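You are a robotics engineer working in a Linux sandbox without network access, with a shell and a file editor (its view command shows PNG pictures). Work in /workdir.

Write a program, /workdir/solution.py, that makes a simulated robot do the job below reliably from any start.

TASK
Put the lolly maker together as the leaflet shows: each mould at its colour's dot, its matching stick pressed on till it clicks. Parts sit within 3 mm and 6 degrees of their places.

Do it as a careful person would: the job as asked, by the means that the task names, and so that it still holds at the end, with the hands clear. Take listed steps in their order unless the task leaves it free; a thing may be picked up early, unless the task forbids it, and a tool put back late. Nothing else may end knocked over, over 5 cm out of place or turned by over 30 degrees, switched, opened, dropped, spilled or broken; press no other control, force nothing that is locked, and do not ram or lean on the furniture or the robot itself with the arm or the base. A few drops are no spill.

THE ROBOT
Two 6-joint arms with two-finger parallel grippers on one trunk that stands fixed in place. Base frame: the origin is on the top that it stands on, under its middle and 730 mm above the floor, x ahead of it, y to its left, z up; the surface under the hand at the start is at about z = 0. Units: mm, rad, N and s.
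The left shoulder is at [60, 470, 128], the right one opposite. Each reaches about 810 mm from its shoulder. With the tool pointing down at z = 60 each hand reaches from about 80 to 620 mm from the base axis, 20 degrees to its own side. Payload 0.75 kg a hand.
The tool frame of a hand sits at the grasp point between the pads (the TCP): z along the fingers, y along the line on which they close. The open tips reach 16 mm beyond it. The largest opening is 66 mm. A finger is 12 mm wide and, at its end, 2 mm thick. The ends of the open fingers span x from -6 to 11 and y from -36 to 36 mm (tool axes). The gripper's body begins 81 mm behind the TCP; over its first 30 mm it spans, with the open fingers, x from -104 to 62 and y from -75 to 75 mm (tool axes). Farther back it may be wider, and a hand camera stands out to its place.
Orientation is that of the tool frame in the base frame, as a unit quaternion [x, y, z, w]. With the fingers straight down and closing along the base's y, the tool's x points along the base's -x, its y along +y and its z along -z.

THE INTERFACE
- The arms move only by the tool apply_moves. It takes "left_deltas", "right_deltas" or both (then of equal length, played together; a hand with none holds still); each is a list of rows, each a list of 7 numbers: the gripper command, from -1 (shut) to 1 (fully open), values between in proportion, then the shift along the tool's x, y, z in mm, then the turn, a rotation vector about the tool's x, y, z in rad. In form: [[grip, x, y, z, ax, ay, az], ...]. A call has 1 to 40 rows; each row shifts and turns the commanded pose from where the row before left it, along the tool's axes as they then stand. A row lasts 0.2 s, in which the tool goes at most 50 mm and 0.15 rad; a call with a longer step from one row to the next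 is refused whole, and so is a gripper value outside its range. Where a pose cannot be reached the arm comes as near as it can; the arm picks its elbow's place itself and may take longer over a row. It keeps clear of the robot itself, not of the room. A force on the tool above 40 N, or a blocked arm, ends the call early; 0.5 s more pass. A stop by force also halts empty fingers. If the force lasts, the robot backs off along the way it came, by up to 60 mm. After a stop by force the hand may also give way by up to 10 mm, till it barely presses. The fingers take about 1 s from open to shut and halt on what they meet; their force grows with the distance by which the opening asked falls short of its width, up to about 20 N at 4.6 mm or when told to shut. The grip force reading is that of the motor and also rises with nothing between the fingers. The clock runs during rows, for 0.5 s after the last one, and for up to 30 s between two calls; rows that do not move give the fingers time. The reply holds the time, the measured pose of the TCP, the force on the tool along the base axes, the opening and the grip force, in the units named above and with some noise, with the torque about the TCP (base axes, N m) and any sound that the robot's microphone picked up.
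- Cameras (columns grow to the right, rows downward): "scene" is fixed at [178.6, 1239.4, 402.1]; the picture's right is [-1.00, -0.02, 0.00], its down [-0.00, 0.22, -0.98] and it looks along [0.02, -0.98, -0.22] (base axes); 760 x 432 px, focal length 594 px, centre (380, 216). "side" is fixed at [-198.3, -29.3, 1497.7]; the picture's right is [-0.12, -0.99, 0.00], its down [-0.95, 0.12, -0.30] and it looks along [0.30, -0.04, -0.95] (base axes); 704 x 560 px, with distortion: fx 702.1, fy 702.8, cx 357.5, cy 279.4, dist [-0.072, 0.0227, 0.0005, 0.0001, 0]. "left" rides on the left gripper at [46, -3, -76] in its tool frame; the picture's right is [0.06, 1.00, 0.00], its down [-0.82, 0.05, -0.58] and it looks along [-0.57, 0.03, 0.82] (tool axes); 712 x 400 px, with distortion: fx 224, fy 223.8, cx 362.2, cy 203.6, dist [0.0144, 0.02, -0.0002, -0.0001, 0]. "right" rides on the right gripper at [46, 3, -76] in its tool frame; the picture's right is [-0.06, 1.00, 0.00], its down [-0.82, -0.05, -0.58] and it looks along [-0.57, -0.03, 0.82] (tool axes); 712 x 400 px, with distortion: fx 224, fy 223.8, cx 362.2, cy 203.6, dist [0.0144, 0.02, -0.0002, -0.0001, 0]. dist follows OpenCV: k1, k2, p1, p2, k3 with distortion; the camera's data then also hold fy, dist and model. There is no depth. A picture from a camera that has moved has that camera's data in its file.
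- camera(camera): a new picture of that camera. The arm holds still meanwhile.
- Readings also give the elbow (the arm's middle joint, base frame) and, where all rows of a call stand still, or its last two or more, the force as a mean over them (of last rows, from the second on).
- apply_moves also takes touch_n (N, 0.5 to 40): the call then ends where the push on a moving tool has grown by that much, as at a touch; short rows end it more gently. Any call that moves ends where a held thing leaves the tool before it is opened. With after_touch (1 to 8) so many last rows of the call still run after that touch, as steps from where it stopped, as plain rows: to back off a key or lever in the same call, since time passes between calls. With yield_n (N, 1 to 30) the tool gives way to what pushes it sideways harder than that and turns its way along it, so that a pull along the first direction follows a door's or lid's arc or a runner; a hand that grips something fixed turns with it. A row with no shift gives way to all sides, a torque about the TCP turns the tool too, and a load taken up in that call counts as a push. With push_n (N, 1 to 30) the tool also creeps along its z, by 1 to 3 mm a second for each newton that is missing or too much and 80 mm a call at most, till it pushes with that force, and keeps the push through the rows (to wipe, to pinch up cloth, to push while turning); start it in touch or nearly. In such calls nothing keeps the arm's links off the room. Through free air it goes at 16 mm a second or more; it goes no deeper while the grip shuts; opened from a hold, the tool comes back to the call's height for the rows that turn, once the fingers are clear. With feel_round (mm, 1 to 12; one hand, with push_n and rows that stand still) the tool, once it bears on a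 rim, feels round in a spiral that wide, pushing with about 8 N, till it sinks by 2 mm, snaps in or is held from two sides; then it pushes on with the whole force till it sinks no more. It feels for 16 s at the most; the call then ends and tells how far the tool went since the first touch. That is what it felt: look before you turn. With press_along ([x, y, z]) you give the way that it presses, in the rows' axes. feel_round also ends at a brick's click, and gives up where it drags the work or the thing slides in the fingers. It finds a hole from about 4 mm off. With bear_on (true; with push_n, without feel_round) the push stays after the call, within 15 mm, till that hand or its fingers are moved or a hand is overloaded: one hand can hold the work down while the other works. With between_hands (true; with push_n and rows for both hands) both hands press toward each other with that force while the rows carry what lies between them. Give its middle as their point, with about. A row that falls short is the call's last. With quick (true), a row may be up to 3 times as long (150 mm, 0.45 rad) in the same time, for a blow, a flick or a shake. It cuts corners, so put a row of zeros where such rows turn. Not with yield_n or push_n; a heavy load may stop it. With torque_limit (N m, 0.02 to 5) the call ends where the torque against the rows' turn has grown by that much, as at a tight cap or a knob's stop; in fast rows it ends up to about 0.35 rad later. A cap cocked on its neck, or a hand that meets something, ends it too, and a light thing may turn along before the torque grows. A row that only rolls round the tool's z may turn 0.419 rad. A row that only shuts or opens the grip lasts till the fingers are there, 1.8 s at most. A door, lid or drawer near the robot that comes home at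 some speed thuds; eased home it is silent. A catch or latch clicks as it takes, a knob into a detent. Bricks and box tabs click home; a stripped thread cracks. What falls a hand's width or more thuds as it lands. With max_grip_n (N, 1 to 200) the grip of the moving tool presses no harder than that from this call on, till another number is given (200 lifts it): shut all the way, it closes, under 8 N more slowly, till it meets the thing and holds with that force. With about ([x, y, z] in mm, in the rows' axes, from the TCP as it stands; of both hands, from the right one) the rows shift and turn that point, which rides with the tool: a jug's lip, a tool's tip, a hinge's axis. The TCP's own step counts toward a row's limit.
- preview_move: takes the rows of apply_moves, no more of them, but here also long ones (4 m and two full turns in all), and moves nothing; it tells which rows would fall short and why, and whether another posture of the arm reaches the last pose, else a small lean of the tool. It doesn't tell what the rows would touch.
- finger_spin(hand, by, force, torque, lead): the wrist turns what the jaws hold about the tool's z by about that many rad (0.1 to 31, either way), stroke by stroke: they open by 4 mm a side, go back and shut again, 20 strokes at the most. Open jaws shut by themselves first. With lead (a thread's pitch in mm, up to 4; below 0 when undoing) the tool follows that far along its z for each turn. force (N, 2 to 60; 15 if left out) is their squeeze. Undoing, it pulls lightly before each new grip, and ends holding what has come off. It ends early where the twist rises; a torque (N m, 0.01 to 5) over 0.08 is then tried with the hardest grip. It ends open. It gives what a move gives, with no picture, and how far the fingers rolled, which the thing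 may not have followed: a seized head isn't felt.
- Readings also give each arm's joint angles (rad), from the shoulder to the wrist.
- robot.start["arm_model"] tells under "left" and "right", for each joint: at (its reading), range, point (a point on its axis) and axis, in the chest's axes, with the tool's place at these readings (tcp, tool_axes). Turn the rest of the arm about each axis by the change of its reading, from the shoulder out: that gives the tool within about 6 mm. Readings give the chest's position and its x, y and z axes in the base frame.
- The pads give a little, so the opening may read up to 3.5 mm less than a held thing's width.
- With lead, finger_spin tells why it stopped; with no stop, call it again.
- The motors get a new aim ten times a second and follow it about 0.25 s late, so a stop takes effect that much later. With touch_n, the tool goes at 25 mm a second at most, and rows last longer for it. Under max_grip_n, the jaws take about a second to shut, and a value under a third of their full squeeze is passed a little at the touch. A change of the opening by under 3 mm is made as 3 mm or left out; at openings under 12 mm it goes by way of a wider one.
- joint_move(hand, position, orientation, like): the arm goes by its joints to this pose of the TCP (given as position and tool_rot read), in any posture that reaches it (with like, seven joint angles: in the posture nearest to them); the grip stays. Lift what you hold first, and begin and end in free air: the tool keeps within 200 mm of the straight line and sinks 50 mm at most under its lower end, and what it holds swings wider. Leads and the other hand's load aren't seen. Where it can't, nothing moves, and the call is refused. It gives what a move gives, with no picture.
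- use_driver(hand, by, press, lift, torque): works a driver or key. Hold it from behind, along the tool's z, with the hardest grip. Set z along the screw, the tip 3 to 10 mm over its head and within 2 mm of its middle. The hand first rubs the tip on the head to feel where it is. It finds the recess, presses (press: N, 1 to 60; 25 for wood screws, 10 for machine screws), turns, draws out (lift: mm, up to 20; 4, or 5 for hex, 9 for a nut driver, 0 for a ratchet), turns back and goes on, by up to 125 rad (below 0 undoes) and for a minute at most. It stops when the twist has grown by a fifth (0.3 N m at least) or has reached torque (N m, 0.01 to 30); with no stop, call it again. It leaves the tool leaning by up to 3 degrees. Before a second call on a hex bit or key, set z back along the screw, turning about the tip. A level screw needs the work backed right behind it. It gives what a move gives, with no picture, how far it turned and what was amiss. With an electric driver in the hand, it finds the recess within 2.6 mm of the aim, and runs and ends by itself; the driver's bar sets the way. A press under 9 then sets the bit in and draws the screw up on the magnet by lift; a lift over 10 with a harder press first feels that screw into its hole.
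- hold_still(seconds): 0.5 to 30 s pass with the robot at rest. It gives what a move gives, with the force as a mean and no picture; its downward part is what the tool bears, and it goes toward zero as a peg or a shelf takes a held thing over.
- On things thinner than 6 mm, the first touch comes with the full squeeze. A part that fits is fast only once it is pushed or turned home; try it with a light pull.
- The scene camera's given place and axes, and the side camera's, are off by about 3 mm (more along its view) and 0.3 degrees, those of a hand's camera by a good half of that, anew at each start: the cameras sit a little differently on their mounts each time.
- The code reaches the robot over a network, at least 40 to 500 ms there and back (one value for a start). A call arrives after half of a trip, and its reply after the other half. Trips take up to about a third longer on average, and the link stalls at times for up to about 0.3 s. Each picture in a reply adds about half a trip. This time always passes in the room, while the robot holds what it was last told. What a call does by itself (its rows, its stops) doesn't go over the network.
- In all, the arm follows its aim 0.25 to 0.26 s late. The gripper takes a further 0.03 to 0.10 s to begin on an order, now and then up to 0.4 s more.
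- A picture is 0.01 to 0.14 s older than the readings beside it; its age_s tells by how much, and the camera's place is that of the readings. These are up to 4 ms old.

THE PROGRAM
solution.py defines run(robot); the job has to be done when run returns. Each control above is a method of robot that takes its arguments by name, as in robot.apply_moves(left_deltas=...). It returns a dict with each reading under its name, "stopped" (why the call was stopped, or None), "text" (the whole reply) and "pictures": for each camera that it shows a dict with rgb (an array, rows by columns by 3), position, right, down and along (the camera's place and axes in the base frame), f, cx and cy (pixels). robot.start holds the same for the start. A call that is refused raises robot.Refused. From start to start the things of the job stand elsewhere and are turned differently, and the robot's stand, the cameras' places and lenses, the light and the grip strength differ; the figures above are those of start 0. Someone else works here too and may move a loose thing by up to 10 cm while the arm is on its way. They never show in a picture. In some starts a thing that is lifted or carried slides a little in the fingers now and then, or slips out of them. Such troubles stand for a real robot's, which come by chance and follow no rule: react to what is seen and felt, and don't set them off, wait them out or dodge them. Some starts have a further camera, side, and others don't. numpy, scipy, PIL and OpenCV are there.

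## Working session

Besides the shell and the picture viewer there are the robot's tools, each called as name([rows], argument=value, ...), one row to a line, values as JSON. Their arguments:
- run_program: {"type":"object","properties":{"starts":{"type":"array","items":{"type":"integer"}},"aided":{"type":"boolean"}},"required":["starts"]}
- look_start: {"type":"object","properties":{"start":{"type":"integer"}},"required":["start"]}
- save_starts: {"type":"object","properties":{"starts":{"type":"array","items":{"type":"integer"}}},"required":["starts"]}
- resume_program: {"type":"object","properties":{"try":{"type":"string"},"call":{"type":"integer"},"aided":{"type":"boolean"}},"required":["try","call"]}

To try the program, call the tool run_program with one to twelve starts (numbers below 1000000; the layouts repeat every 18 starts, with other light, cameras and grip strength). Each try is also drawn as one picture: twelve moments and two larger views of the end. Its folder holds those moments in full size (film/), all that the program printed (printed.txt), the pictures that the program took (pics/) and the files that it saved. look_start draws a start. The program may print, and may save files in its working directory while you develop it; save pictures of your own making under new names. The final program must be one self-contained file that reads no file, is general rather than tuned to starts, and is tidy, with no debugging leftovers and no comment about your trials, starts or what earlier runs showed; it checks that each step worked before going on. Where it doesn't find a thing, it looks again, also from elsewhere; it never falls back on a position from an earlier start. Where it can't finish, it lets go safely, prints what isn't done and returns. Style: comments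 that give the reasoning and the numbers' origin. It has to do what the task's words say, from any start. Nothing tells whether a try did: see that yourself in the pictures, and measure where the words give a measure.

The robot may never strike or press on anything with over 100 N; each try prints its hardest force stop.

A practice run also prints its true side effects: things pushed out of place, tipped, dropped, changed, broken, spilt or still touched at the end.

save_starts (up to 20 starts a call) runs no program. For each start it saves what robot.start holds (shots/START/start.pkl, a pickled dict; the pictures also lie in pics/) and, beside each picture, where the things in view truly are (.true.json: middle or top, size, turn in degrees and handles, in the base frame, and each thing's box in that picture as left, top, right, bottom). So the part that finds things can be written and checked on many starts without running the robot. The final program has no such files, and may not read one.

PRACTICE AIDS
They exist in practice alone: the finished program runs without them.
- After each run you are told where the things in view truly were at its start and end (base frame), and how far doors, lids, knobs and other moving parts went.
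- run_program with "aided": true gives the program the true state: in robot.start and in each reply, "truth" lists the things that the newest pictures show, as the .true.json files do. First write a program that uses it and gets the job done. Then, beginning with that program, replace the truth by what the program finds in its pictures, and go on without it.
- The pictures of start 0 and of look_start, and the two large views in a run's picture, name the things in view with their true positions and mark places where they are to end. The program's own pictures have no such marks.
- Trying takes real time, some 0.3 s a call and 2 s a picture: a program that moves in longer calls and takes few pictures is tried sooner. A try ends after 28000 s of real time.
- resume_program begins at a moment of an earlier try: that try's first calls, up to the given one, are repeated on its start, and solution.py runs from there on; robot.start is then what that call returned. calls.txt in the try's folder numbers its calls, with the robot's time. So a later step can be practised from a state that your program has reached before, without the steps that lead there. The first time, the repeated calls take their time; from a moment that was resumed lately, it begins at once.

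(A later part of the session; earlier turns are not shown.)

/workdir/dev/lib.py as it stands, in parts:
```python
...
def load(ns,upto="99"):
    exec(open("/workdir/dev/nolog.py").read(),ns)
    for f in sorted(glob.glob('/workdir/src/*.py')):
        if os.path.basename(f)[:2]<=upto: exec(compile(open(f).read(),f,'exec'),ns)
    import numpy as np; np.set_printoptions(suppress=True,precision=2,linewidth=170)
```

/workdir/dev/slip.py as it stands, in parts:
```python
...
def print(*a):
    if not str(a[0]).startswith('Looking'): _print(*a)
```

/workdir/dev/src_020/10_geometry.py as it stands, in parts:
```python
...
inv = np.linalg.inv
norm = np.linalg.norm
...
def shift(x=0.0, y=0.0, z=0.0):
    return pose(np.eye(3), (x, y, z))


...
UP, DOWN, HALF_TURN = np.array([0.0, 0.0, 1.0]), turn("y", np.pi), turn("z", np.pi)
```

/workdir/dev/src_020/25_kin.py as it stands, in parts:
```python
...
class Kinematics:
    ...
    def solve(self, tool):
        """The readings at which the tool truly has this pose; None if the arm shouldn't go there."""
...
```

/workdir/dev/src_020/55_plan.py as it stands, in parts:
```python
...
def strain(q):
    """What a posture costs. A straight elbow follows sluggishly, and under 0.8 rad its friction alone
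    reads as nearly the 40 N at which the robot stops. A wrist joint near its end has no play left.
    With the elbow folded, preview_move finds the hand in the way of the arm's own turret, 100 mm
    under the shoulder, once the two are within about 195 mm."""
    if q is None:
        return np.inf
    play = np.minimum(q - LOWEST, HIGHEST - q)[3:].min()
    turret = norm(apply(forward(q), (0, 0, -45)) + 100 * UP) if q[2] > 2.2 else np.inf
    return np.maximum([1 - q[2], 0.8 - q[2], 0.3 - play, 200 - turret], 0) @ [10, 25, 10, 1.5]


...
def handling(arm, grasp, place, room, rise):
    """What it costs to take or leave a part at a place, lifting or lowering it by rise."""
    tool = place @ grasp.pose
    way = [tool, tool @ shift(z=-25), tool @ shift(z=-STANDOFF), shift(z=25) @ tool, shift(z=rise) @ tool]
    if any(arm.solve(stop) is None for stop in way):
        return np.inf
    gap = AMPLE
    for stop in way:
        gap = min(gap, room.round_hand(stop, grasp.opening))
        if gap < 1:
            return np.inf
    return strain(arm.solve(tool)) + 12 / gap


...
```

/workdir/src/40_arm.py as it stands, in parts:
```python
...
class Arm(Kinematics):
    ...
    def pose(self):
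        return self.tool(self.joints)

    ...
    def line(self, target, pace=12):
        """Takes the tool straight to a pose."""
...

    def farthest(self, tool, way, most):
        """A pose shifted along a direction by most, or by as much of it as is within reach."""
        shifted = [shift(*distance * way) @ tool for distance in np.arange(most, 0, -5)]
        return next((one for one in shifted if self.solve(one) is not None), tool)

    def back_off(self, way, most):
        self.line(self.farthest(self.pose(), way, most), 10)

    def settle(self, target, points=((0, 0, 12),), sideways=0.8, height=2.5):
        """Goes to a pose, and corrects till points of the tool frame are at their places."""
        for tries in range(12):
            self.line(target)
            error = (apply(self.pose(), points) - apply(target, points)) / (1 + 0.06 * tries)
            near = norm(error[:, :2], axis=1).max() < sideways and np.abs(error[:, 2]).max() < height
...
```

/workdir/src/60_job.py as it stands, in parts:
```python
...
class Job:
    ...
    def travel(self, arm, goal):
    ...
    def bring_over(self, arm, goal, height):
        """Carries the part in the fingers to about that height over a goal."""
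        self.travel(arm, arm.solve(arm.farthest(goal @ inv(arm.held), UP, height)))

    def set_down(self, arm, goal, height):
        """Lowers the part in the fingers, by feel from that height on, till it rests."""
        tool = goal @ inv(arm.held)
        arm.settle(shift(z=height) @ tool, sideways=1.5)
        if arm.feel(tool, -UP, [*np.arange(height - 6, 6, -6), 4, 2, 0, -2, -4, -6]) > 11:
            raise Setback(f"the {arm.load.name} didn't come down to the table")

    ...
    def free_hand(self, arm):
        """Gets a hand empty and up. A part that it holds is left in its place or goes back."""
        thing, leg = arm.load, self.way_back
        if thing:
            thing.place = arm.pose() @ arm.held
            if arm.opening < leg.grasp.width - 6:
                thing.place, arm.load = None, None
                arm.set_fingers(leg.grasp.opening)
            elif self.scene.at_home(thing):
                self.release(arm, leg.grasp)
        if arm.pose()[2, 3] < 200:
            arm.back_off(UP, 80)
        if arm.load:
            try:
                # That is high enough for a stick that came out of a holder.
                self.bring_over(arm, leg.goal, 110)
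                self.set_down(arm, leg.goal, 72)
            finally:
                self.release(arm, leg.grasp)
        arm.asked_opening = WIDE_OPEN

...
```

```bash
cd /workdir && cat dev/q1.py; cat build.sh; cat dev/rec.py; grep -n "WAY_IN" src/*.py | head; python dev/sum.py 021 2>&1 | grep -A12 "start49" | cut -c1-400 | head -60
```

```text
import sys,time; sys.path.insert(0,'dev'); import lib,tscene; lib.load(globals(),'55')
print({k:len(v) for k,v in GRASPS.items()})
def gname(th,g):
    t=np.degrees(np.arccos(-g.pose[2,2])); return f"{'b' if g.pose[2,3]<-10 else ''}{'x' if abs(g.pose[0,1])>.5 else 'y'}{t:.0f}"
for n in map(int,sys.argv[1:]):
    start,sc=tscene.scene_of(globals(),n); arms=[Kinematics(start,s) for s in('right','left')]
    b=sc.base.place; t0=time.time(); out=[]
    homes=[b@shift(z=36)]+[b@shift(44*(k-2),0,16) for k in range(5)]+[b@shift(44*(k-2),0,98) for k in range(5)]
    for th,home in zip([sc.frame]+sc.moulds+sc.sticks,homes):
        if th.place is None: out.append(th.name+' unseen'); th.place=home; continue
        o=[]
        for k in range(5):
            try: leg=plan(th,arms,sc,4+6*k)
            except Setback as e: o.append('!!'+str(e)); th.place=home; break
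            o.append(f"{leg.arm.side[0].upper()}{gname(th,leg.grasp)}({leg.cost:.0f})"+('' if leg.final else f'@{leg.goal[0,3]:.0f},{leg.goal[1,3]:.0f}'))
            th.place=shift(z=-leg.grasp.drop+3)@leg.goal if leg.final and leg.grasp.drop else leg.goal
            if leg.final and not leg.grasp.drop: break
        out.append(th.name[0]+th.kind[0]+':'+'>'.join(o))
    print(n,f'{time.time()-t0:.0f}s',' '.join(out),flush=True)
#!/bin/bash
# build.sh [extra dev files]: concatenates src into solution.py
cd /workdir; cat src/*.py "$@" > solution.py; python3 -c "import ast;ast.parse(open('solution.py').read())"

# ---- dev only ----
import pickle, time, traceback
from collections import Counter
class Recorder:
    def __init__(self, robot):
        self._r = robot; self.start = robot.start; self.Refused = robot.Refused
        self.log = [("start", {}, self._slim(robot.start))]
    def _slim(self, reply):
        r = dict(reply)
        r["pictures"] = {k: {a: b for a, b in v.items() if a != "rgb"} for k, v in reply.get("pictures", {}).items()}
        return r
    def __getattr__(self, name):
        def call(**kw):
            try:
                reply = getattr(self._r, name)(**kw)
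            except self.Refused as e:
                self.log.append((name, kw, {"refused": str(e)})); raise
            self.log.append((name, kw, self._slim(reply)))
            return reply
        return call
NOTES = []; MAXSET = 8
_real_run = run
def run(robot):
    np.set_printoptions(suppress=True, precision=1, linewidth=170)
    r = Recorder(robot); globals()["REC"] = r
    try:
        _real_run(r)
    except Exception:
        t=traceback.format_exc(); print(t[-30:] if 'too many setbacks' in t[-30:] else t[-700:])
    finally:
        pickle.dump(r.log, open("calls.pkl", "wb")); pickle.dump(NOTES, open("notes.pkl", "wb"))
        print("calls", len(r.log), "cpu", round(time.process_time()))
def LOG(kind,*what):
    if kind=='leg':
        name,leg=what; g=leg.grasp; t=np.degrees(np.arccos(-g.pose[2,2]))
        what=(name,f"{leg.arm.side[0].upper()}{'b' if g.pose[2,3]<-10 else ''}{'x' if abs(g.pose[0,1])>.5 else 'y'}{t:.0f}",round(float(leg.cost),1),leg.final,leg.goal,g.pose)
    if kind=='cal': NOTES.append(('misses',(len(what[1]),np.sort(what[1])[-3:].round(1)),len(REC.log))); what=what[0]
    if kind=='survey': NOTES.append(('missing',what[1:],len(REC.log))); what=what[0]
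    NOTES.append((kind,what,len(REC.log)))
    if kind=='setback': pickle.dump(REC.log, open("calls.pkl", "wb")); pickle.dump(NOTES, open("notes.pkl", "wb"))
    if kind=='setback' and sum(n[0]=='setback' and n[1][0]!='slip' for n in NOTES)>=MAXSET: raise RuntimeError('too many setbacks')
_DEPTH=[0]
def _wrap(name):
    f=getattr(Scene,name)
    def g(self,thing,views,guess,*a,**k):
        _DEPTH[0]+=1
        try: r=f(self,thing,views,guess,*a,**k)
        finally: _DEPTH[0]-=1
        if len(views)==1 and not _DEPTH[0]: NOTES.append(('fit',(thing.name,guess,*r,views[0].n),len(REC.log)))
        return r
    setattr(Scene,name,g)
_wrap('fit'); _wrap('fit_near')
_look=Arm.look
def _logged_look(self):
    v=_look(self); v.n=len(REC.log)-1; return v
Arm.look=_logged_look
src/50_scene.py:19:WAY_IN = {"frame": POST_TOP - POST_SHOULDER, "mould": POST_SHOULDER + 32 - PLATE_TOP, "stick": 60.0}
src/50_scene.py:154:        return (norm(sideways) < (7 if thing.kind == "frame" else 15) and -10 < height < WAY_IN[thing.kind] - 10
src/55_plan.py:142:    way_in = 12 if inside else WAY_IN[thing.kind] + 10
src/60_job.py:276:        way_in = 4 if inside else WAY_IN[thing.kind] - leg.grasp.drop
src/60_job.py:349:            self.bring_over(arm, leg.goal, WAY_IN[thing.kind] - leg.grasp.drop + 50 if leg.final else 60)
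021_start49 243  f:Lx0@>Rx0 rm:Ly15 om:Ly30 ym:Ly30 !!243 the pose is out of reach!! !!243 the pose is out of reach!! 
   => snaps 0 worst 475.6/126 ['yellow mould 56.1/1', 'green mould 471.5/1', 'purple mould 475.6/36']  
021_start52 856  f:Lx0@>Rx0 rm:Lx0 om:Ly15 ym:Ry45 gm:Ly30 pm:Lx0@>Ry0 rs:Rby105@>Ly70>Rx0 os:Rby90@>Ry63>Rx0 ys:Rby120@>Ry63>Rx0 gs:Rby90@>Ry70>Rx0 ps:Rby120@>Ry77>Rx0 i i i i i 
   => snaps 5 worst 1.4/2   The lolly maker is put together.
021_start54 814  f:Lx0@>Rx0 rm:Lx0 om:Ly15 ym:Ry30 gm:Ly30 !!274 the arm didn't get where it was sent!! gm:Ly30 pm:Lx0@>Ry0 rs:Rby135@>Ly70>Rx0 os:Ry63>Rx0 ys:Rby120@>Ry63>Rx0 gs:Ry77>Rx0 ps:Rx0 i i i i i 
   => snaps 5 worst 1.4/2   The lolly maker is put together.
021_start55 802  f:Lx0@>Rx0 rm:Lx0 om:Ly15 ym:Ly30 gm:Lx0@>Ry0 pm:Lx0@>Ry0 rs:Rby120@>Ly70>Rx15 os:Ry63>Rx0 ys:Ry105@>Ry63>Rx0 gs:Ry77>Rx0 ps:Rby105@>Ry77>Rx0 i i i i i 
   => snaps 5 worst 1.1/3   The lolly maker is put together.
021_start56 765  f:Lx0@>Rx0 rm:Lx0 om:Ly15 ym:Ly30 gm:Ly30 pm:Lx0@>Ry0 rs:Rx0 os:Ry57>Rx0 ys:Rby105@>Rby105@>Ry63>Rx0 gs:Ry70>Rx0 ps:Ry63>Rx0 i i i i i 
   => snaps 5 worst 1.5/3   The lolly maker is put together.
021_start59 737  f:Lx0@>Rx0 rm:Lx0 om:Ly15 ym:Ry30 gm:Ly30 pm:Lx0@>Ry0 rs:Ry90@>Ly70>Rx0 os:Ry63>Rx0 ys:Ry70>Rx0 gs:Rby120@>Ry77>Rx0 ps:Rx0 i i i i i 
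   => snaps 5 worst 1.7/2   The lolly maker is put together.
021_start60 787  f:Lx0@>Rx0 rm:Lx0 om:Ly15 ym:Ly30 gm:Ly30 pm:Lx0@>Ry0 rs:Rx0 os:Rby135@>Ly70>Rx0 ys:Rby90@>Ry63>Rx0 gs:Rby105@>Ry70>Rx0 ps:Ry77>Rx0 i i i i i 
```

```bash
cd /workdir && cat src/50_scene.py; cat src/45_room.py
```

```text
# ------------------------------------------------------------------------------------------------
# What is where on the table.
# ------------------------------------------------------------------------------------------------

# The table is mapped in cells of 2.5 mm.
CELL, MAP_CORNER, MAP_SIZE = 2.5, np.array([20.0, -780.0]), (272, 624)
CELLS = np.dstack([*(MAP_CORNER[:, None, None] + CELL * np.indices(MAP_SIZE)), np.zeros(MAP_SIZE)])
# The robot's own camera pole, and the foot plate and turret of each arm.
ROBOT = np.vstack([outline(z, radius, radius, x=x, y=y)
                   for x, y, radius, top in ((0, 0, 50, 500), (60, 470, 105, 20), (60, 470, 75, 190),
                                             (60, -470, 105, 20), (60, -470, 75, 190))
                   for z in np.arange(top, 0, -15)])
# The room for all that is known without looking: nothing stands higher than a stick on its mould,
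# but for the leaflet at the back of the table.
UNSEEN = Room(ROBOT, lambda points: np.interp(points[:, 0], (490, 580), (140, LEAFLET_TOP)))
SHAPES = {"base": BASE, "frame": FRAME, "mould": MOULD, "stick": STICK, "holders": HOLDERS}
# How far each part must come down onto its place: the posts, the ring's height or the blade.
WAY_IN = {"frame": POST_TOP - POST_SHOULDER, "mould": POST_SHOULDER + 32 - PLATE_TOP, "stick": 60.0}


def resting(kind, axis, *angles):
    """Poses of a part that is tilted about an axis and touches the level z = 0."""
    tilts = [turn(axis, angle * DEG) for angle in angles]
    return [shift(z=-apply(tilt, SHAPES[kind].vertices)[:, 2].min()) @ tilt for tilt in tilts]


# How parts come to rest, by the faces of their convex hulls. A stick lies on its cap and handle or
# its cap and blade, or stands in a holder or a mould.
ATTITUDES = {"frame": resting("frame", "x", 0, 52, 180), "mould": resting("mould", "y", 0, 90, 180),
             "stick": resting("stick", "y", 108, 77, 0)}


def spread(x, y, z, about_x, about_y, about_z):
    return np.array([x, y, z, about_x * DEG, about_y * DEG, about_z * DEG])


def flat_pose(x, y, heading):
    return shift(x, y) @ turn("z", heading)


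def dots_in(view, orders):
    """The longest row of the base's dots in a picture: its colour order, and the dots' slots and pixels."""
    # A dot has 172 mm2, of which blur can leave a third in its full colour.
    spots = [(colour, pixel, view.on_level(pixel, PLATE_TOP)[0]) for colour in HUES
             for pixel, area, mask in view.patches(colour, PLATE_TOP)
             if 50 < area < 250 and not np.any(mask & view.blind)]
    best = (None, [], [])
    for order, (a, b) in itertools.product(orders, itertools.combinations(spots, 2)):
        slots = order.index(b[0]) - order.index(a[0])
        if slots and abs(norm(b[2] - a[2]) / abs(slots) - PITCH) < 0.15 * PITCH:
            step = (b[2] - a[2]) / slots
            row = [(order.index(colour), pixel) for colour, pixel, point in spots
                   if norm(point - a[2] - step * (order.index(colour) - order.index(a[0]))) < 7]
            if len(row) > max(2, len(best[1])):
                best = (order, *map(np.array, zip(*row)))
    return best


def base_at(view, slots, pixels):
    """The base's pose from some of its dots."""
    (step_x, step_y, _), middle = np.polyfit(slots - 2, view.on_level(pixels, PLATE_TOP), 1)
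    return shift(*middle[:2]) @ turn("z", np.arctan2(step_y, step_x)) @ shift(y=-DOT_SIDE)


def overhead(views, colour, z):
    """A map of a colour at a height, from all pictures that see it, the nearer ones counting more."""
    total, weights = np.zeros(MAP_SIZE), np.zeros(MAP_SIZE)
    for view in views:
        values, seen = view.shows(colour, CELLS + [0, 0, z])
        weight = seen * (300 / norm(CELLS + [0, 0, z] - view.camera[:3, 3], axis=2)) ** 3
        total, weights = total + weight * values, weights + weight
    return np.divide(total, weights, out=np.full(MAP_SIZE, np.nan), where=weights > 0.05)


def best_match(chart, inside, beside, headings, allowed=True):
    """The level pose at which a map is highest over some points against others, and by how much."""
    chart = np.nan_to_num(chart - np.nanmedian(chart)).astype(np.float32)
    half = int(max(norm(points[:, :2], axis=1).max() for points in (inside, beside)) / CELL) + 2
    best = (-np.inf, None)
    for heading in headings:
        kernel = np.zeros((2 * half + 1,) * 2, np.float32)
        for points, sign in ((inside, 1), (beside, -1)):
            cells = np.round(apply(turn("z", heading), points)[:, :2] / CELL).astype(int) + half
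            np.add.at(kernel, tuple(cells.T), sign / len(points))
        scores = np.where(allowed, cv2.filter2D(chart, -1, kernel, borderType=cv2.BORDER_CONSTANT), -np.inf)
        if scores.max() > best[0]:
            best = (scores.max(), flat_pose(*CELLS.reshape(-1, 3)[scores.argmax(), :2], heading))
    return best


def field(low_x, high_x, half_y, hole=(0, 0, 0)):
    """Points that fill a level rectangle, but for a smaller one given in the same way."""
    x, y = np.mgrid[low_x:high_x:2.0, -half_y:half_y:2.0].reshape(2, -1) + 1
    return np.c_[x, y, 0 * x][(x < hole[0]) | (x > hole[1]) | (np.abs(y) > hole[2])]


class Thing:
    def __init__(self, kind, colour="white"):
        self.kind, self.colour, self.shape = kind, colour, SHAPES[kind]
        self.name = kind if colour == "white" else f"{colour} {kind}"
        self.parts = [(self.shape, colour)]
        # Its pose, whether it is known to be home, what was heard of it, and each arm and tool pose
        # by which it was to be taken or put down.
        self.place, self.seated, self.sounds, self.tried = None, False, [], []
        self.silent_presses = 0

    def points(self):
        return apply(self.place, self.shape.points)

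    def middle(self):
        return apply(self.place, self.shape.middle)

    def clicked(self):
        """Whether it has clicked in, and not popped out again since."""
        heard = " ".join(self.sounds)
        return max(heard.rfind("snap"), heard.rfind("click")) > heard.rfind("pop")

    def distance(self, place):
        """How far it is from a pose, in mm and in degrees. It is the same after half a turn."""
        angle = min(norm(difference(self.place @ way, place)[3:]) for way in (np.eye(4), HALF_TURN))
        return norm(self.middle() - apply(place, self.shape.middle)), angle / DEG


class Scene:
    def __init__(self):
        self.base, self.frame, self.holders = Thing("base"), Thing("frame"), Thing("holders")
        self.fixtures, self.trays, self.before_leaflet = ROBOT, [], None
        self.set_order(tuple(HUES))

    def set_order(self, order):
        """Takes in the order of the base's dots."""
        self.order = order
        self.moulds, self.sticks = ([Thing(kind, colour) for colour in order] for kind in ("mould", "stick"))
        self.base.parts = list(zip(DOTS, order))

    def parts(self):
        """The loose parts in the leaflet's order, which goes along the row of dots."""
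        return [self.frame, *self.moulds, *self.sticks]

    def home(self, thing):
        if thing.kind == "frame":
            return self.base.place @ shift(z=POST_SHOULDER)
        along = PITCH * (self.order.index(thing.colour) - 2)
        return self.base.place @ shift(along, 0, PLATE_TOP + MOULD_HEIGHT * (thing.kind == "stick"))

    def at_home(self, thing):
        """Whether a part is on its post, in its ring or in its mould, even if not all the way down."""
        if thing.place is None:
            return False
        bottom = (0, 0, thing.shape.vertices[:, 2].min())
        *sideways, height = apply(thing.place - self.home(thing), bottom)
        # A sleeve beside its post puts the frame's middle 8.5 mm off, a blade beside its mould its tip 15.5.
        return (norm(sideways) < (7 if thing.kind == "frame" else 15) and -10 < height < WAY_IN[thing.kind] - 10
                and thing.distance(self.home(thing))[1] < 30)

    def bears_another(self, thing):
        """Whether the frame has a mould in it, or a mould its stick."""
        borne = {"frame": self.moulds, "mould": self.twins(thing), "stick": []}[thing.kind]
        return self.at_home(thing) and any(map(self.at_home, borne))

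    def move_base(self, place):
        """What is on the base goes along with it."""
        if self.base.place is not None:
            for thing in filter(self.at_home, self.parts()):
                thing.place = place @ inv(self.base.place) @ thing.place
        self.base.place = place

    def others(self, *but):
        return [thing for thing in (self.base, self.holders, *self.parts())
                if thing.place is not None and thing not in but]

    def cloud(self, *but):
        return np.vstack([self.fixtures] + [thing.points() for thing in self.others(*but)])

    def floor(self, points):
        """How high the floor is under points."""
        level = np.zeros(len(points))
        for tray in self.trays:
            level[(np.abs(apply(inv(tray), points)[:, :2]) < TRAY_HALF).all(1)] = TRAY_FLOOR
        return level

    def room(self, thing=None):
        """The room without one thing. If that lies on the floor, it tells the floor's height there."""
        if not self.trays:
            return UNSEEN
        raised = 0
        if thing is not None and thing.place is not None:
            points = thing.points()
            raised = np.min(points[:, 2] - self.floor(points))
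        return Room(self.cloud(thing), lambda points: self.floor(points) + raised * (abs(raised) < 3))

    def twins(self, thing):
        return [other for other in self.others(thing) if other.colour == thing.colour != "white"]

    def fit(self, thing, views, guess, doubt, pivot=None, reach=6):
        """Fits a thing's pose to pictures, from a guess that may be off by doubt about a pivot.

        Returns the pose, how many points of its outline are in sight, and what share lies on edges.
        """
        pivot = shift(*apply(guess, thing.shape.middle)) if pivot is None else pivot
        cloud, screens = self.cloud(thing), []
        for view in views:
            screens.append(view.depths(cloud))
            # No edge shows against a thing of the same colour, even if that is behind.
            for twin in self.twins(thing):
                screens[-1][view.depths(twin.points()) < 1000] = 0
        moved, place = np.zeros(6), guess
        for reach in (reach, reach, max(0.7 * reach, 3), 3, 3, 2):
            matrix, vector, in_sight, on_edge = map(sum, zip(*(
                view.evidence(thing.parts, place, pivot @ shift(*moved[:3]), reach, screen)
                for view, screen in zip(views, screens))))
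            moved += np.linalg.solve(matrix + np.diag(doubt ** -2.0), vector - moved / doubt ** 2)
            place = pivot @ twist(moved) @ inv(pivot) @ guess
        return place, in_sight, on_edge / max(in_sight, 1)

    def fit_near(self, thing, views, guess, doubt, pivot, steps, reach):
        """Like fit; but if that goes badly, also from the guess moved by each twist about the pivot."""
        best = self.fit(thing, views, guess, doubt, pivot, reach)
        for step in steps:
            if best[2] > (0.66 if thing.kind == "frame" else 0.85):
                break
            other = self.fit(thing, views, pivot @ twist(step) @ inv(pivot) @ guess, doubt, pivot, reach)
            if other[1] > 0.6 * best[1] and other[2] > best[2] + 0.08:
                best = other
        return best

    def fit_across(self, thing, views, guess, doubt, reach=6):
        """Like fit, for pictures from far apart. They disagree by 2 mm or so, which isn't held against it."""
        place = self.fit(thing, views, guess, doubt, reach=reach)[0]
        _, counts, shares = zip(*(self.fit(thing, [view], place, spread(1.5, 1.5, 1, 0.7, 0.7, 1), reach=4) for view in views))
        return place, sum(counts), np.dot(counts, shares) / max(sum(counts), 1)

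    @staticmethod
    def best_views(views, point, count):
        """The pictures that show most of the space round a point, the near ones first."""
        ball = point + box(*[(-25, 0, 25)] * 3)
        worth = [view.sees(view.project(ball)).mean() ** 2 / norm(view.camera[:3, 3] - point) for view in views]
        return [views[k] for k in np.argsort(worth)[::-1][:count] if worth[k] > 0.2 / 600]

    def seeds(self, views, votes, colour):
        """Points where the rays through a colour's patches meet that colour in other pictures too."""
        found = []
        for view in views:
            for pixel, area, _ in view.patches(colour, 20, taken=votes[view] == 0):
                ray = np.vstack([view.on_level(pixel, z) for z in np.arange(8, 135, 4)])
                support = sum(other.read(votes[other], other.project(ray)) for other in views)
                point = ray[np.argmax(np.convolve(support, np.ones(5), "same"))]
                cell = np.round((point[:2] - MAP_CORNER) / CELL).astype(int)
                on_table = np.all((cell >= 0) & (cell < MAP_SIZE)) and self.before_leaflet[tuple(cell)]
                if area > 250 and support.max() > 1.5 and on_table:
                    found.append((support.max() * area, point))
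        seeds = []
        for _, point in sorted(found, key=lambda seed: -seed[0]):
            if all(norm(point - seed) > 15 for seed in seeds):
                seeds.append(point)
        return seeds[:6]

    def find_coloured(self, thing, views):
        """Tries a mould or stick in each attitude and heading at each patch of its colour."""
        votes = {view: view.votes(thing.colour, sum(view.depths(twin.points()) < 1000 for twin in self.twins(thing)))
                 for view in views}
        from_middle = shift(*-thing.shape.middle)

        def poll(place, near):
            return np.mean([view.poll(votes[view], thing.shape, place) for view in near])

        def climb(middle, near, freedoms):
            for step in (8, 8, 4, 4, 2):
                # All round first, then a step each way along x, y and z, and perhaps about x and y.
                turns = np.arange(0, 360, 20) if step == 8 else np.array([0, -2, 2]) * step
                axes = np.diag(spread(1, 1, 1, 2.5, 2.5, 1))
                for moves in (np.outer(turns, axes[5]), *(np.outer([0, -step, step], axis) for axis in axes[:freedoms])):
                    middle = max((nudged(middle, move) for move in moves), key=lambda one: poll(one @ from_middle, near))
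            return middle @ from_middle

        seeds = [(seed, near) for seed in self.seeds(views, votes, thing.colour)
                 if len(near := self.best_views(views, seed, 5)) > 1]
        best_worth, best_share, best = 0, 0, None
        # A part that has fallen may lean on another, which is allowed for if nothing else fits well.
        for freedoms in (3, 5):
            tries = [(climb(pose(attitude[:3, :3], seed), near, freedoms), near, 1 - 0.07 * rank)
                     for seed, near in seeds for rank, attitude in enumerate(ATTITUDES[thing.kind])]
            # On the base much of a part is hidden, so its own place is tried in any case.
            if near := self.views_of(thing, views, self.home(thing)):
                tries.append((self.home(thing), near, 1))
            for place, near, likelihood in sorted(tries, key=lambda one: -poll(*one[:2]) * one[2])[:4]:
                place, in_sight, share = self.fit_across(thing, near, place, spread(8, 8, 8, 12, 12, 15))
                worth = poll(place, near) * share * likelihood
                if in_sight > 40 and share > 0.6 and worth > best_worth:
                    best_worth, best_share, best = worth, share, place
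            if best_share > 0.85:
                break
        LOG("found", thing.name, freedoms, round(best_share, 2))
        return best

    def views_of(self, thing, views, place):
        ends = (-100, 0, 100) if thing.kind in ("frame", "base") else (0,)
        near = [view for x in ends
                for view in self.best_views(views, apply(place, thing.shape.middle + [x, 0, 0]), 6 - len(ends))]
        return list(dict.fromkeys(near))

    def find_frame(self, views):
        """Looks for the frame on its posts, and for the pattern of its rings from above in each attitude."""
        guesses = [self.home(self.frame)]
        for attitude in ATTITUDES["frame"]:
            rings = apply(attitude, FRAME.points[FRAME.points[:, 2] > 27])
            around = field(-140, 140, 42) + [0, rings[:, 1].mean(), 0]
            around = around[cKDTree(rings[:, :2]).query(around[:, :2])[0] > 5]
            _, place = best_match(overhead(views, "thin white", rings[:, 2].mean() + 3), rings, around,
                                  np.arange(0, 360, 3) * DEG, self.before_leaflet)
            guesses.append(shift(z=3) @ place @ attitude)
        fits = [self.fit_across(self.frame, near, guess, spread(6, 6, 4, 5, 5, 3), reach=4)
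                for guess in guesses if (near := self.views_of(self.frame, views, guess))]
        LOG("frames", [round(f[2], 2) for f in fits])
        place, _, share = max(fits, key=lambda fit: fit[2], default=(None, 0, 0))
        return place if share > 0.6 else None

    def find_base(self, views):
        """Finds the base by its dots; tells whether it did."""
        rows = [(view, *dots_in(view, [self.order])[1:]) for view in views]
        view, slots, pixels = max(rows, key=lambda row: len(row[1]))
        if len(slots):
            self.move_base(base_at(view, slots, pixels))
            place, _, share = self.fit(self.base, [row[0] for row in rows if len(row[1])], self.base.place,
                                       spread(5, 5, 0.5, 0.1, 0.1, 3))
            self.move_base(place)
        return len(slots) > 0

    def find_parts(self, views):
        """Looks for each part where it was last known, then for the missing ones everywhere."""
        for thing in reversed(self.parts()):
            # Little shows of a part that bears another, but it can't have left its place either.
            if thing.place is None or self.bears_another(thing):
                continue
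            near = self.views_of(thing, views, thing.place)
            place, in_sight, share = (self.fit_across(thing, near, thing.place, spread(2, 2, 2, 3, 3, 4))
                                      if near else (None, 0, 0))
            LOG("again", thing.name, in_sight, round(share, 2))
            if in_sight > 30 and share > (0.8 if thing.seated else 0.65):
                thing.place = place
            elif not self.at_home(thing):
                thing.place = None
            elif in_sight > 60 and share < 0.4:
                # A stick that lies across its mould spoils that one's outline, but leaves it its colour.
                if thing.kind != "mould" or sum(view.poll(view.votes(thing.colour, 0), MOULD, thing.place) for view in near) < 0:
                    thing.place = None
        for thing in self.parts():
            if thing.place is None:
                thing.place = self.find_frame(views) if thing.kind == "frame" else self.find_coloured(thing, views)

    def review(self):
        """Notes which parts have left their places, by more than a look from afar can be off."""
        for thing in self.parts():
            if thing.seated and not self.bears_another(thing):
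                distance, angle = thing.distance(self.home(thing)) if self.at_home(thing) else (np.inf, np.inf)
                thing.seated = distance < 6 and angle < 9

    def find_fixtures(self, views):
        """Maps what is only in the way: the leaflet, the two trays and the sticks' holders."""
        _, leaflet = best_match(overhead(views, "white", 0), field(0, 70, 210), field(-30, 70, 240, (0, 70, 210)),
                                np.arange(-15, 16, 2) * DEG, CELLS[..., 0] > 380)
        depth, across, _ = np.moveaxis(apply(inv(leaflet), CELLS), 2, 0)
        self.before_leaflet = (depth < -5) | (np.abs(across) > 215)
        not_wood = 1 - overhead(views, "wood", 3)
        inside = (-TRAY_HALF[0], *TRAY_HALF)
        self.trays = [best_match(not_wood, field(*inside, np.multiply(inside, 0.8)), field(*np.multiply(inside, 1.1), inside),
                                 np.arange(-20, 21, 2) * DEG, self.before_leaflet & (side * CELLS[..., 1] > 100))[1]
                      for side in (1, -1)]
        self.fixtures = np.vstack([ROBOT, apply(leaflet, LEAFLET), *(apply(tray, RIM.points) for tray in self.trays)])
        # The holders may be on either tray, either way round.
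        self.holders.place, _, share = max(
            (self.fit(self.holders, self.best_views(views, tray[:3, 3], 6), tray @ way, spread(8, 8, 2, 0.5, 0.5, 3), reach=9)
             for tray in self.trays for way in (np.eye(4), HALF_TURN)), key=lambda fit: fit[2])

# ------------------------------------------------------------------------------------------------
# Keeping clear of things.
# ------------------------------------------------------------------------------------------------

def box(xs, ys, zs):
    return np.array(list(itertools.product(xs, ys, zs)), float)


# The hand behind its fingers, in the tool frame: the rail, the camera, the bracket across from it
# and the wrist. They fill the outline that the robot's description gives.
HAND_BODY = [box((-25, 25), (-76, 76), (-111, -55)), box((25, 64), (-25, 25), (-115, -68)),
             box((-107, -25), (-28, 28), (-150, -98)), box((-42, 42), (-42, 42), (-245, -111))]
BODY_PLANES, FINGER_PLANES = ([np.unique(ConvexHull(corners).equations.round(6), axis=0) for corners in pieces]
                              for pieces in (HAND_BODY, (FINGER, KNUCKLE)))
# More room than this makes no difference.
AMPLE = 30.0


class Room:
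    """Measures how far a hand and its load stay from a cloud of points and from the floor."""

    def __init__(self, points, floor):
        self.floor, self.tree = floor, cKDTree(points)
        self.columns = np.vstack([points.T, np.ones(len(points))])

    def round_hand(self, tool, opening):
        finger = FINGER + [0, opening / 2, 0]
        corners = apply(tool, np.vstack([finger, finger * [1, -1, 1], *HAND_BODY]))
        gap = min(np.min(corners[:, 2] - self.floor(corners)), AMPLE)
        if gap < -10:
            return gap
        x, y, z, _ = local = inv(tool) @ self.columns
        # Both fingers are checked as one, by folding the points over the hand's middle plane.
        np.abs(y, out=y)
        reach = max(gap, 0)
        local = local[:, (y < 76 + reach) & (z < 16 + reach) & (x < 64 + reach) & (x > -107 - reach)]
        folded = local - [[0], [opening / 2], [0], [0]]
        return min((planes @ points).max(0).min(initial=gap)
                   for points, pieces in ((local, BODY_PLANES), (folded, FINGER_PLANES)) for planes in pieces)

    def round_load(self, points):
        return min(self.tree.query(points, distance_upper_bound=AMPLE)[0].min(), AMPLE)
```

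```bash
cd /workdir && cp -r src dev/src_021 && (python dev/q1.py 0 1 2 3 4 5 6 7 8 > /tmp/q_old_a.txt & python dev/q1.py 9 10 11 12 13 14 15 16 17 > /tmp/q_old_b.txt; wait)
python - <<'E'
import sys; sys.path.insert(0,'dev'); from sub import sub
sub('src/40_arm.py',('''    def farthest(self, tool, way, most):
        """A pose shifted along a direction by most, or by as much of it as is within reach."""
        shifted = [shift(*distance * way) @ tool for distance in np.arange(most, 0, -5)]
        return next((one for one in shifted if self.solve(one) is not None), tool)

    def back_off(self, way, most):
        self.line(self.farthest(self.pose(), way, most), 10)
''','''    def back_off(self, way, most):
        """Goes along a direction by most, or by as much of it as is within reach."""
        for distance in np.arange(most, 0, -5):
            target = shift(*distance * way) @ self.pose()
            if self.solve(target) is not None:
                self.line(target, 10)
                return
'''))
sub('src/55_plan.py',('''    if any(arm.solve(stop) is None for stop in way):
        return np.inf
''','''    postures = [arm.solve(stop) for stop in way]
    if any(q is None for q in postures):
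        return np.inf
'''),('''    return strain(arm.solve(tool)) + 12 / gap''','''    return max(map(strain, postures)) + 12 / gap'''),
('@ [10, 25, 10, 1.5]','@ [10, 50, 10, 1.5]'))
sub('src/60_job.py',('''        """Carries the part in the fingers to about that height over a goal."""
        self.travel(arm, arm.solve(arm.farthest(goal @ inv(arm.held), UP, height)))
''','''        """Carries the part in the fingers to that height over a goal, or higher if that is no strain."""
        postures = [arm.solve(shift(z=height + more) @ goal @ inv(arm.held)) for more in (40, 20, 0)]
        self.travel(arm, min(postures, key=lambda q: max(strain(q), 2)))
'''),('WAY_IN[thing.kind] - leg.grasp.drop + 50 if leg.final else 60)','WAY_IN[thing.kind] - leg.grasp.drop + 10 if leg.final else 30)'),
('''                self.bring_over(arm, leg.goal, 110)
                self.set_down(arm, leg.goal, 72)''','''                self.bring_over(arm, leg.goal, 70)
                self.set_down(arm, leg.goal, 70)'''),
('''        if arm.pose()[2, 3] < 200:
            arm.back_off(UP, 80)
''','''        if arm.pose()[2, 3] < 200:
            with suppress(Setback):
                arm.back_off(UP, 80)
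'''))
E
(python dev/q1.py 0 1 2 3 4 5 6 7 8 > /tmp/q_new_a.txt & python dev/q1.py 9 10 11 12 13 14 15 16 17 > /tmp/q_new_b.txt; wait)
cat /tmp/q_old_a.txt /tmp/q_old_b.txt | grep -v frame.: > /tmp/o.txt; cat /tmp/q_new_a.txt /tmp/q_new_b.txt | grep -v frame.: > /tmp/n.txt
python - <<'E'
import re
for o,n in zip(open('/tmp/o.txt'),open('/tmp/n.txt')):
    o=o.split(); n=n.split(); out=[]
    st=lambda s: re.sub(r'\(\d+\)|@-?\d+,-?\d+','',s)
    for a,b in zip(o[2:],n[2:]):
        if st(a)!=st(b): out.append(re.sub(r'@-?\d+,-?\d+','',a)+' => '+re.sub(r'@-?\d+,-?\d+','',b)[3:])
    print(o[0],n[1],' | '.join(out))
E
```

```text
Still running in the background as job /tmp/bash_jobs.1000/9231e80ca073 (pid 9421).
```

```bash
cd /workdir && cat /tmp/bash_jobs.1000/9231e80ca073/stdout /tmp/bash_jobs.1000/9231e80ca073/stderr
```

```text
0 36s rm:Ly0(5) => Ly15(7) | gm:Ly30(9) => Lx0(12)>Ry0(5) | rs:Rby135(75)>Ly70(13)>Rx0(3) => Rby135(75)>Ly70(13)>Rx15(6)
1 42s om:Ly15(7) => Ly30(8) | ym:Ly30(8) => Ry45(9) | rs:Rby135(29)>Ly77(13)>Rx0(5) => Rby135(29)>Ly77(13)>Rx15(7)
2 30s rm:Ly0(5) => Ly15(7) | gm:Ly30(9) => Lx0(12)>Ry0(5)
3 30s ys:Rby120(28)>Ry63(14)>Rx0(3) => Rby120(28)>Ry63(14)>Rx15(6)
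4 50s rm:Ly0(5) => Ly15(7) | gm:Ly30(10) => Lx0(12)>Ry0(5) | rs:Rby120(26)>Ly70(13)>Rx0(3) => Rby120(27)>Ly70(13)>Rx15(6) | os:Rby120(27)>Ly70(14)>Rx0(3) => Rby105(27)>Ry63(14)>Rx0(3)
5 42s rm:Ly0(5) => Ly15(7) | ym:Ry30(9) => Ry45(9) | gm:Ly30(9) => Lx0(12)>Ry0(5) | rs:Ry77(31)>Ly70(13)>Rx0(3) => Ry77(31)>Ly70(13)>Rx15(6)
6 38s rm:Ly0(5) => Ly15(7) | gm:Ly30(9) => Lx0(12)>Ry0(5) | ps:Ry57(14)>Rx0(3) => Ry70(14)>Rx0(3)
7 43s rm:Ly0(6) => Ly15(7) | rs:Rby90(26)>Ly70(13)>Rx0(3) => Rby90(27)>Ly70(13)>Rx15(6)
8 48s rm:Ly30(8) => Ly45(10) | ym:Ry15(7) => Ry30(8)
9 39s rm:Ry15(8) => Ry30(8) | om:Ly45(10) => Lx0(12)>Ry0(5)
10 41s ff:Lx15(4) => Lx30(5) | pm:Ly30(9) => Lx0(12)>Ry0(5) | os:Ry63(14)>Rx0(3) => Ry63(14)>Rx15(6) | ys:Rby75(27)>Ry63(14)>Rx0(3) => Rby90(27)>Ry63(14)>Rx0(3)
11 38s rm:Ly0(5) => Ly15(7) | gm:Ly30(9) => Lx0(12)>Ry0(5) | pm:Ry45(11) => Lx0(12)>Ry0(5) | rs:Ry105(30)>Ly70(13)>Rx0(3) => Ry105(30)>Ly70(13)>Rx15(6)
12 43s rm:Ly0(5) => Ly15(7) | gm:Ly30(9) => Lx0(12)>Ry0(5) | rs:Rby120(26)>Ly70(13)>Rx0(3) => Rby120(26)>Ly70(13)>Rx15(6)
13 52s gs:Rby105(27)>Ry77(14)>Rx0(3) => Rby105(27)>Ry70(13)>Rx0(3)
14 35s rm:Ly0(5) => Ly15(7) | gm:Ly30(9) => Lx0(12)>Ry0(5) | pm:Ry30(10) => Ry45(11) | rs:Rby105(73)>Ly70(13)>Rx0(3) => Rby105(73)>Ly70(14)>Rx15(6)
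15 38s rm:Ly0(5) => Ly15(7) | ym:Ry15(8) => Ry30(8) | gm:Ly30(9) => Lx0(12)>Ry0(5) | rs:Ry75(57)>Ly70(13)>Rx0(3) => Ry75(57)>Ly70(13)>Rx15(6)
16 48s rm:Ly0(5) => Ly15(7) | gm:Ly30(10) => Lx0(12)>Ry0(5) | rs:Rby105(42)>Ly70(13)>Rx0(3) => Rby105(42)>Ly70(14)>Rx15(6)
17 37s rm:Ly0(5) => Ly15(7) | gm:Ly30(9) => Lx0(12)>Ry0(5) | rs:Rby105(59)>Ly70(13)>Rx0(3) => Rby105(59)>Ly70(13)>Rx15(6)
```

```bash
cd /workdir && cat > dev/s17.py <<'E'
import pickle,glob,numpy as np,sys
rows=[]
for d in sorted(glob.glob('runs/02[01]_start*')):
    try: log=pickle.load(open(d+'/calls.pkl','rb')); notes=pickle.load(open(d+'/notes.pkl','rb'))
    except Exception as e: print(d,e); continue
    legs=[n for n in notes if n[0] in('leg','survey','inspect')]
    for a,b in zip(legs,legs[1:]):
        if a[0]!='leg': continue
        side='left' if a[1][1][0]=='L' else 'right'
        rs=[r for _,_,r in log[a[2]:b[2]] if f'{side}_joint angles' in r]
        q=np.array([r[f'{side}_joint angles'][3] for r in rs]); f=np.array([np.linalg.norm(r[f'{side}_ft_force']) for r in rs])
        k=q.argmin()
        if q[k]<0.85: rows.append((round(q[k],2),round(f[q<0.85].max()),d[5:],a[1][0],a[1][1],int((q<0.85).sum())))
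for r in sorted(rows): print(*r)
E
python dev/s17.py | awk 'NR<=45 || NR%5==0'
```

```text
0.52 35 020_start40 green mould Ly30 12
0.52 38 021_start60 green mould Ly30 26
0.53 31 020_start34 red mould Lx0 3
0.53 33 021_start55 orange mould Ly15 6
0.53 34 020_start51 green mould Ly30 11
0.53 37 021_start47 green mould Ly30 19
0.54 38 020_start41 green mould Ly30 23
0.55 32 021_start48 red mould Lx0 5
0.55 36 021_start55 red mould Lx0 12
0.55 37 020_start53 green mould Ly30 24
0.55 37 021_start48 green mould Ly30 20
0.56 31 020_start42 green mould Ly30 2
0.56 31 020_start43 red mould Lx0 4
0.56 31 020_start50 red mould Lx0 5
0.56 36 020_start34 green mould Ly30 15
0.56 37 020_start42 green mould Ly30 20
0.57 31 021_start61 red mould Lx0 8
0.57 37 021_start59 green mould Ly30 13
0.57 38 021_start54 green mould Ly30 18
0.58 33 021_start56 green mould Ly30 22
0.58 36 021_start41 green mould Ly30 13
0.59 35 021_start52 green mould Ly30 14
0.59 36 020_start46 purple mould Ly30 11
0.6 32 020_start42 red mould Lx0 4
0.6 33 020_start53 red mould Lx0 6
0.6 33 021_start47 red mould Lx0 4
0.61 31 021_start54 green mould Ly30 3
0.62 30 021_start61 orange mould Ly15 2
0.62 30 021_start63 orange mould Ly45 14
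0.62 31 021_start60 red mould Lx0 3
0.62 33 020_start40 frame Rx0 1
0.62 35 021_start59 red mould Lx0 5
0.63 29 021_start47 purple mould Ry45 3
0.63 31 020_start41 orange mould Ry30 4
0.63 34 021_start41 red mould Lx0 3
0.64 28 020_start43 orange mould Ly15 1
0.64 29 020_start42 red stick Rx0 2
0.64 30 020_start39 yellow stick Rby120 2
0.64 30 020_start40 red mould Lx0 2
0.64 30 021_start52 red mould Lx0 2
0.64 31 020_start41 orange stick Ry0 2
0.64 33 020_start41 red mould Lx0 3
0.65 26 020_start44 red mould Ly30 4
0.65 28 020_start46 orange stick Rx0 2
0.66 7 020_start50 orange mould Ly15 1
0.67 30 020_start50 purple mould Ry30 1
0.71 25 021_start41 yellow mould Ry30 1
0.72 33 020_start46 frame Lx15 2
0.75 25 021_start56 red mould Lx0 2
0.76 30 021_start41 orange mould Ly15 1
0.77 28 020_start42 orange mould Ly15 1
0.78 29 020_start41 orange mould Ly45 1
0.79 30 020_start40 red stick Rx0 1
0.81 25 021_start54 red stick Rx0 1
0.82 30 020_start53 orange stick Rx0 1
0.84 25 020_start50 red stick Rx0 1
```

```bash
cd /workdir && python - <<'E'
import sys; sys.path.insert(0,'dev'); from sub import sub
sub('src/55_plan.py',('''    return max(map(strain, postures)) + 12 / gap''','''    # The fine work is done at the place and over it; the rest of the way need only be within reach.
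    return max(strain(postures[0]), strain(postures[-1])) + 12 / gap'''))
E
cat > dev/qd.py <<'E'
import re,sys
for o,n in zip(open(sys.argv[1]),open(sys.argv[2])):
    o=o.split(); n=n.split(); out=[]
    st=lambda s: re.sub(r'\(\d+\)|@-?\d+,-?\d+','',s)
    for a,b in zip(o[2:],n[2:]):
        if st(a)!=st(b): out.append(re.sub(r'@-?\d+,-?\d+','',a)+' => '+re.sub(r'@-?\d+,-?\d+','',b)[3:])
    print(o[0],n[1],' | '.join(out))
E
(python dev/q1.py 0 1 2 3 4 5 6 7 8 > /tmp/q_new_a.txt & python dev/q1.py 9 10 11 12 13 14 15 16 17 > /tmp/q_new_b.txt; wait)
cat /tmp/q_new_a.txt /tmp/q_new_b.txt | grep -v frame.: > /tmp/n.txt; python dev/qd.py /tmp/o.txt /tmp/n.txt; grep -c '!!' /tmp/n.txt
```

```text
0 35s rm:Ly0(5) => Ly15(7) | gm:Ly30(9) => Lx0(12)>Ry0(5)
1 42s om:Ly15(7) => Ly30(8) | ym:Ly30(8) => Ry45(9) | rs:Rby135(29)>Ly77(13)>Rx0(5) => Rby135(29)>Ly77(13)>Rx15(6)
2 29s gm:Ly30(9) => Lx0(12)>Ry0(5) | ys:Rby105(27)>Ry63(14)>Rx0(3) => Rby120(27)>Ry63(14)>Rx0(3)
3 29s 
4 48s rm:Ly0(5) => Ly15(7) | gm:Ly30(10) => Lx0(12)>Ry0(5) | os:Rby120(27)>Ly70(14)>Rx0(3) => Rby105(27)>Ry63(14)>Rx0(3)
5 41s rm:Ly0(5) => Ly15(7) | ym:Ry30(9) => Ry45(9) | gm:Ly30(9) => Lx0(12)>Ry0(5)
6 37s rm:Ly0(5) => Ly15(7) | gm:Ly30(9) => Lx0(12)>Ry0(5) | ps:Ry57(14)>Rx0(3) => Ry63(14)>Rx0(3)
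7 41s rm:Ly0(6) => Ly15(7)
8 47s rm:Ly30(8) => Ly45(10) | ym:Ry15(7) => Ry30(8)
9 39s rm:Ry15(8) => Ry30(8) | om:Ly45(10) => Lx0(12)>Ry0(5)
10 40s ff:Lx15(4) => Lx30(5) | pm:Ly30(9) => Lx0(12)>Ry0(5)
11 38s rm:Ly0(5) => Ly15(7) | gm:Ly30(9) => Lx0(12)>Ry0(5) | pm:Ry45(11) => Lx0(12)>Ry0(5)
12 42s rm:Ly0(5) => Ly15(7) | gm:Ly30(9) => Lx0(12)>Ry0(5)
13 52s gs:Rby105(27)>Ry77(14)>Rx0(3) => Rby105(27)>Ry70(13)>Rx0(3)
14 35s rm:Ly0(5) => Ly15(7) | gm:Ly30(9) => Lx0(12)>Ry0(5) | pm:Ry30(10) => Ry45(11)
15 37s rm:Ly0(5) => Ly15(7) | ym:Ry15(8) => Ry30(8) | gm:Ly30(9) => Lx0(12)>Ry0(5)
16 48s rm:Ly0(5) => Ly15(7) | gm:Ly30(10) => Lx0(12)>Ry0(5)
17 37s rm:Ly0(5) => Ly15(7) | gm:Ly30(9) => Lx0(12)>Ry0(5)
0
```

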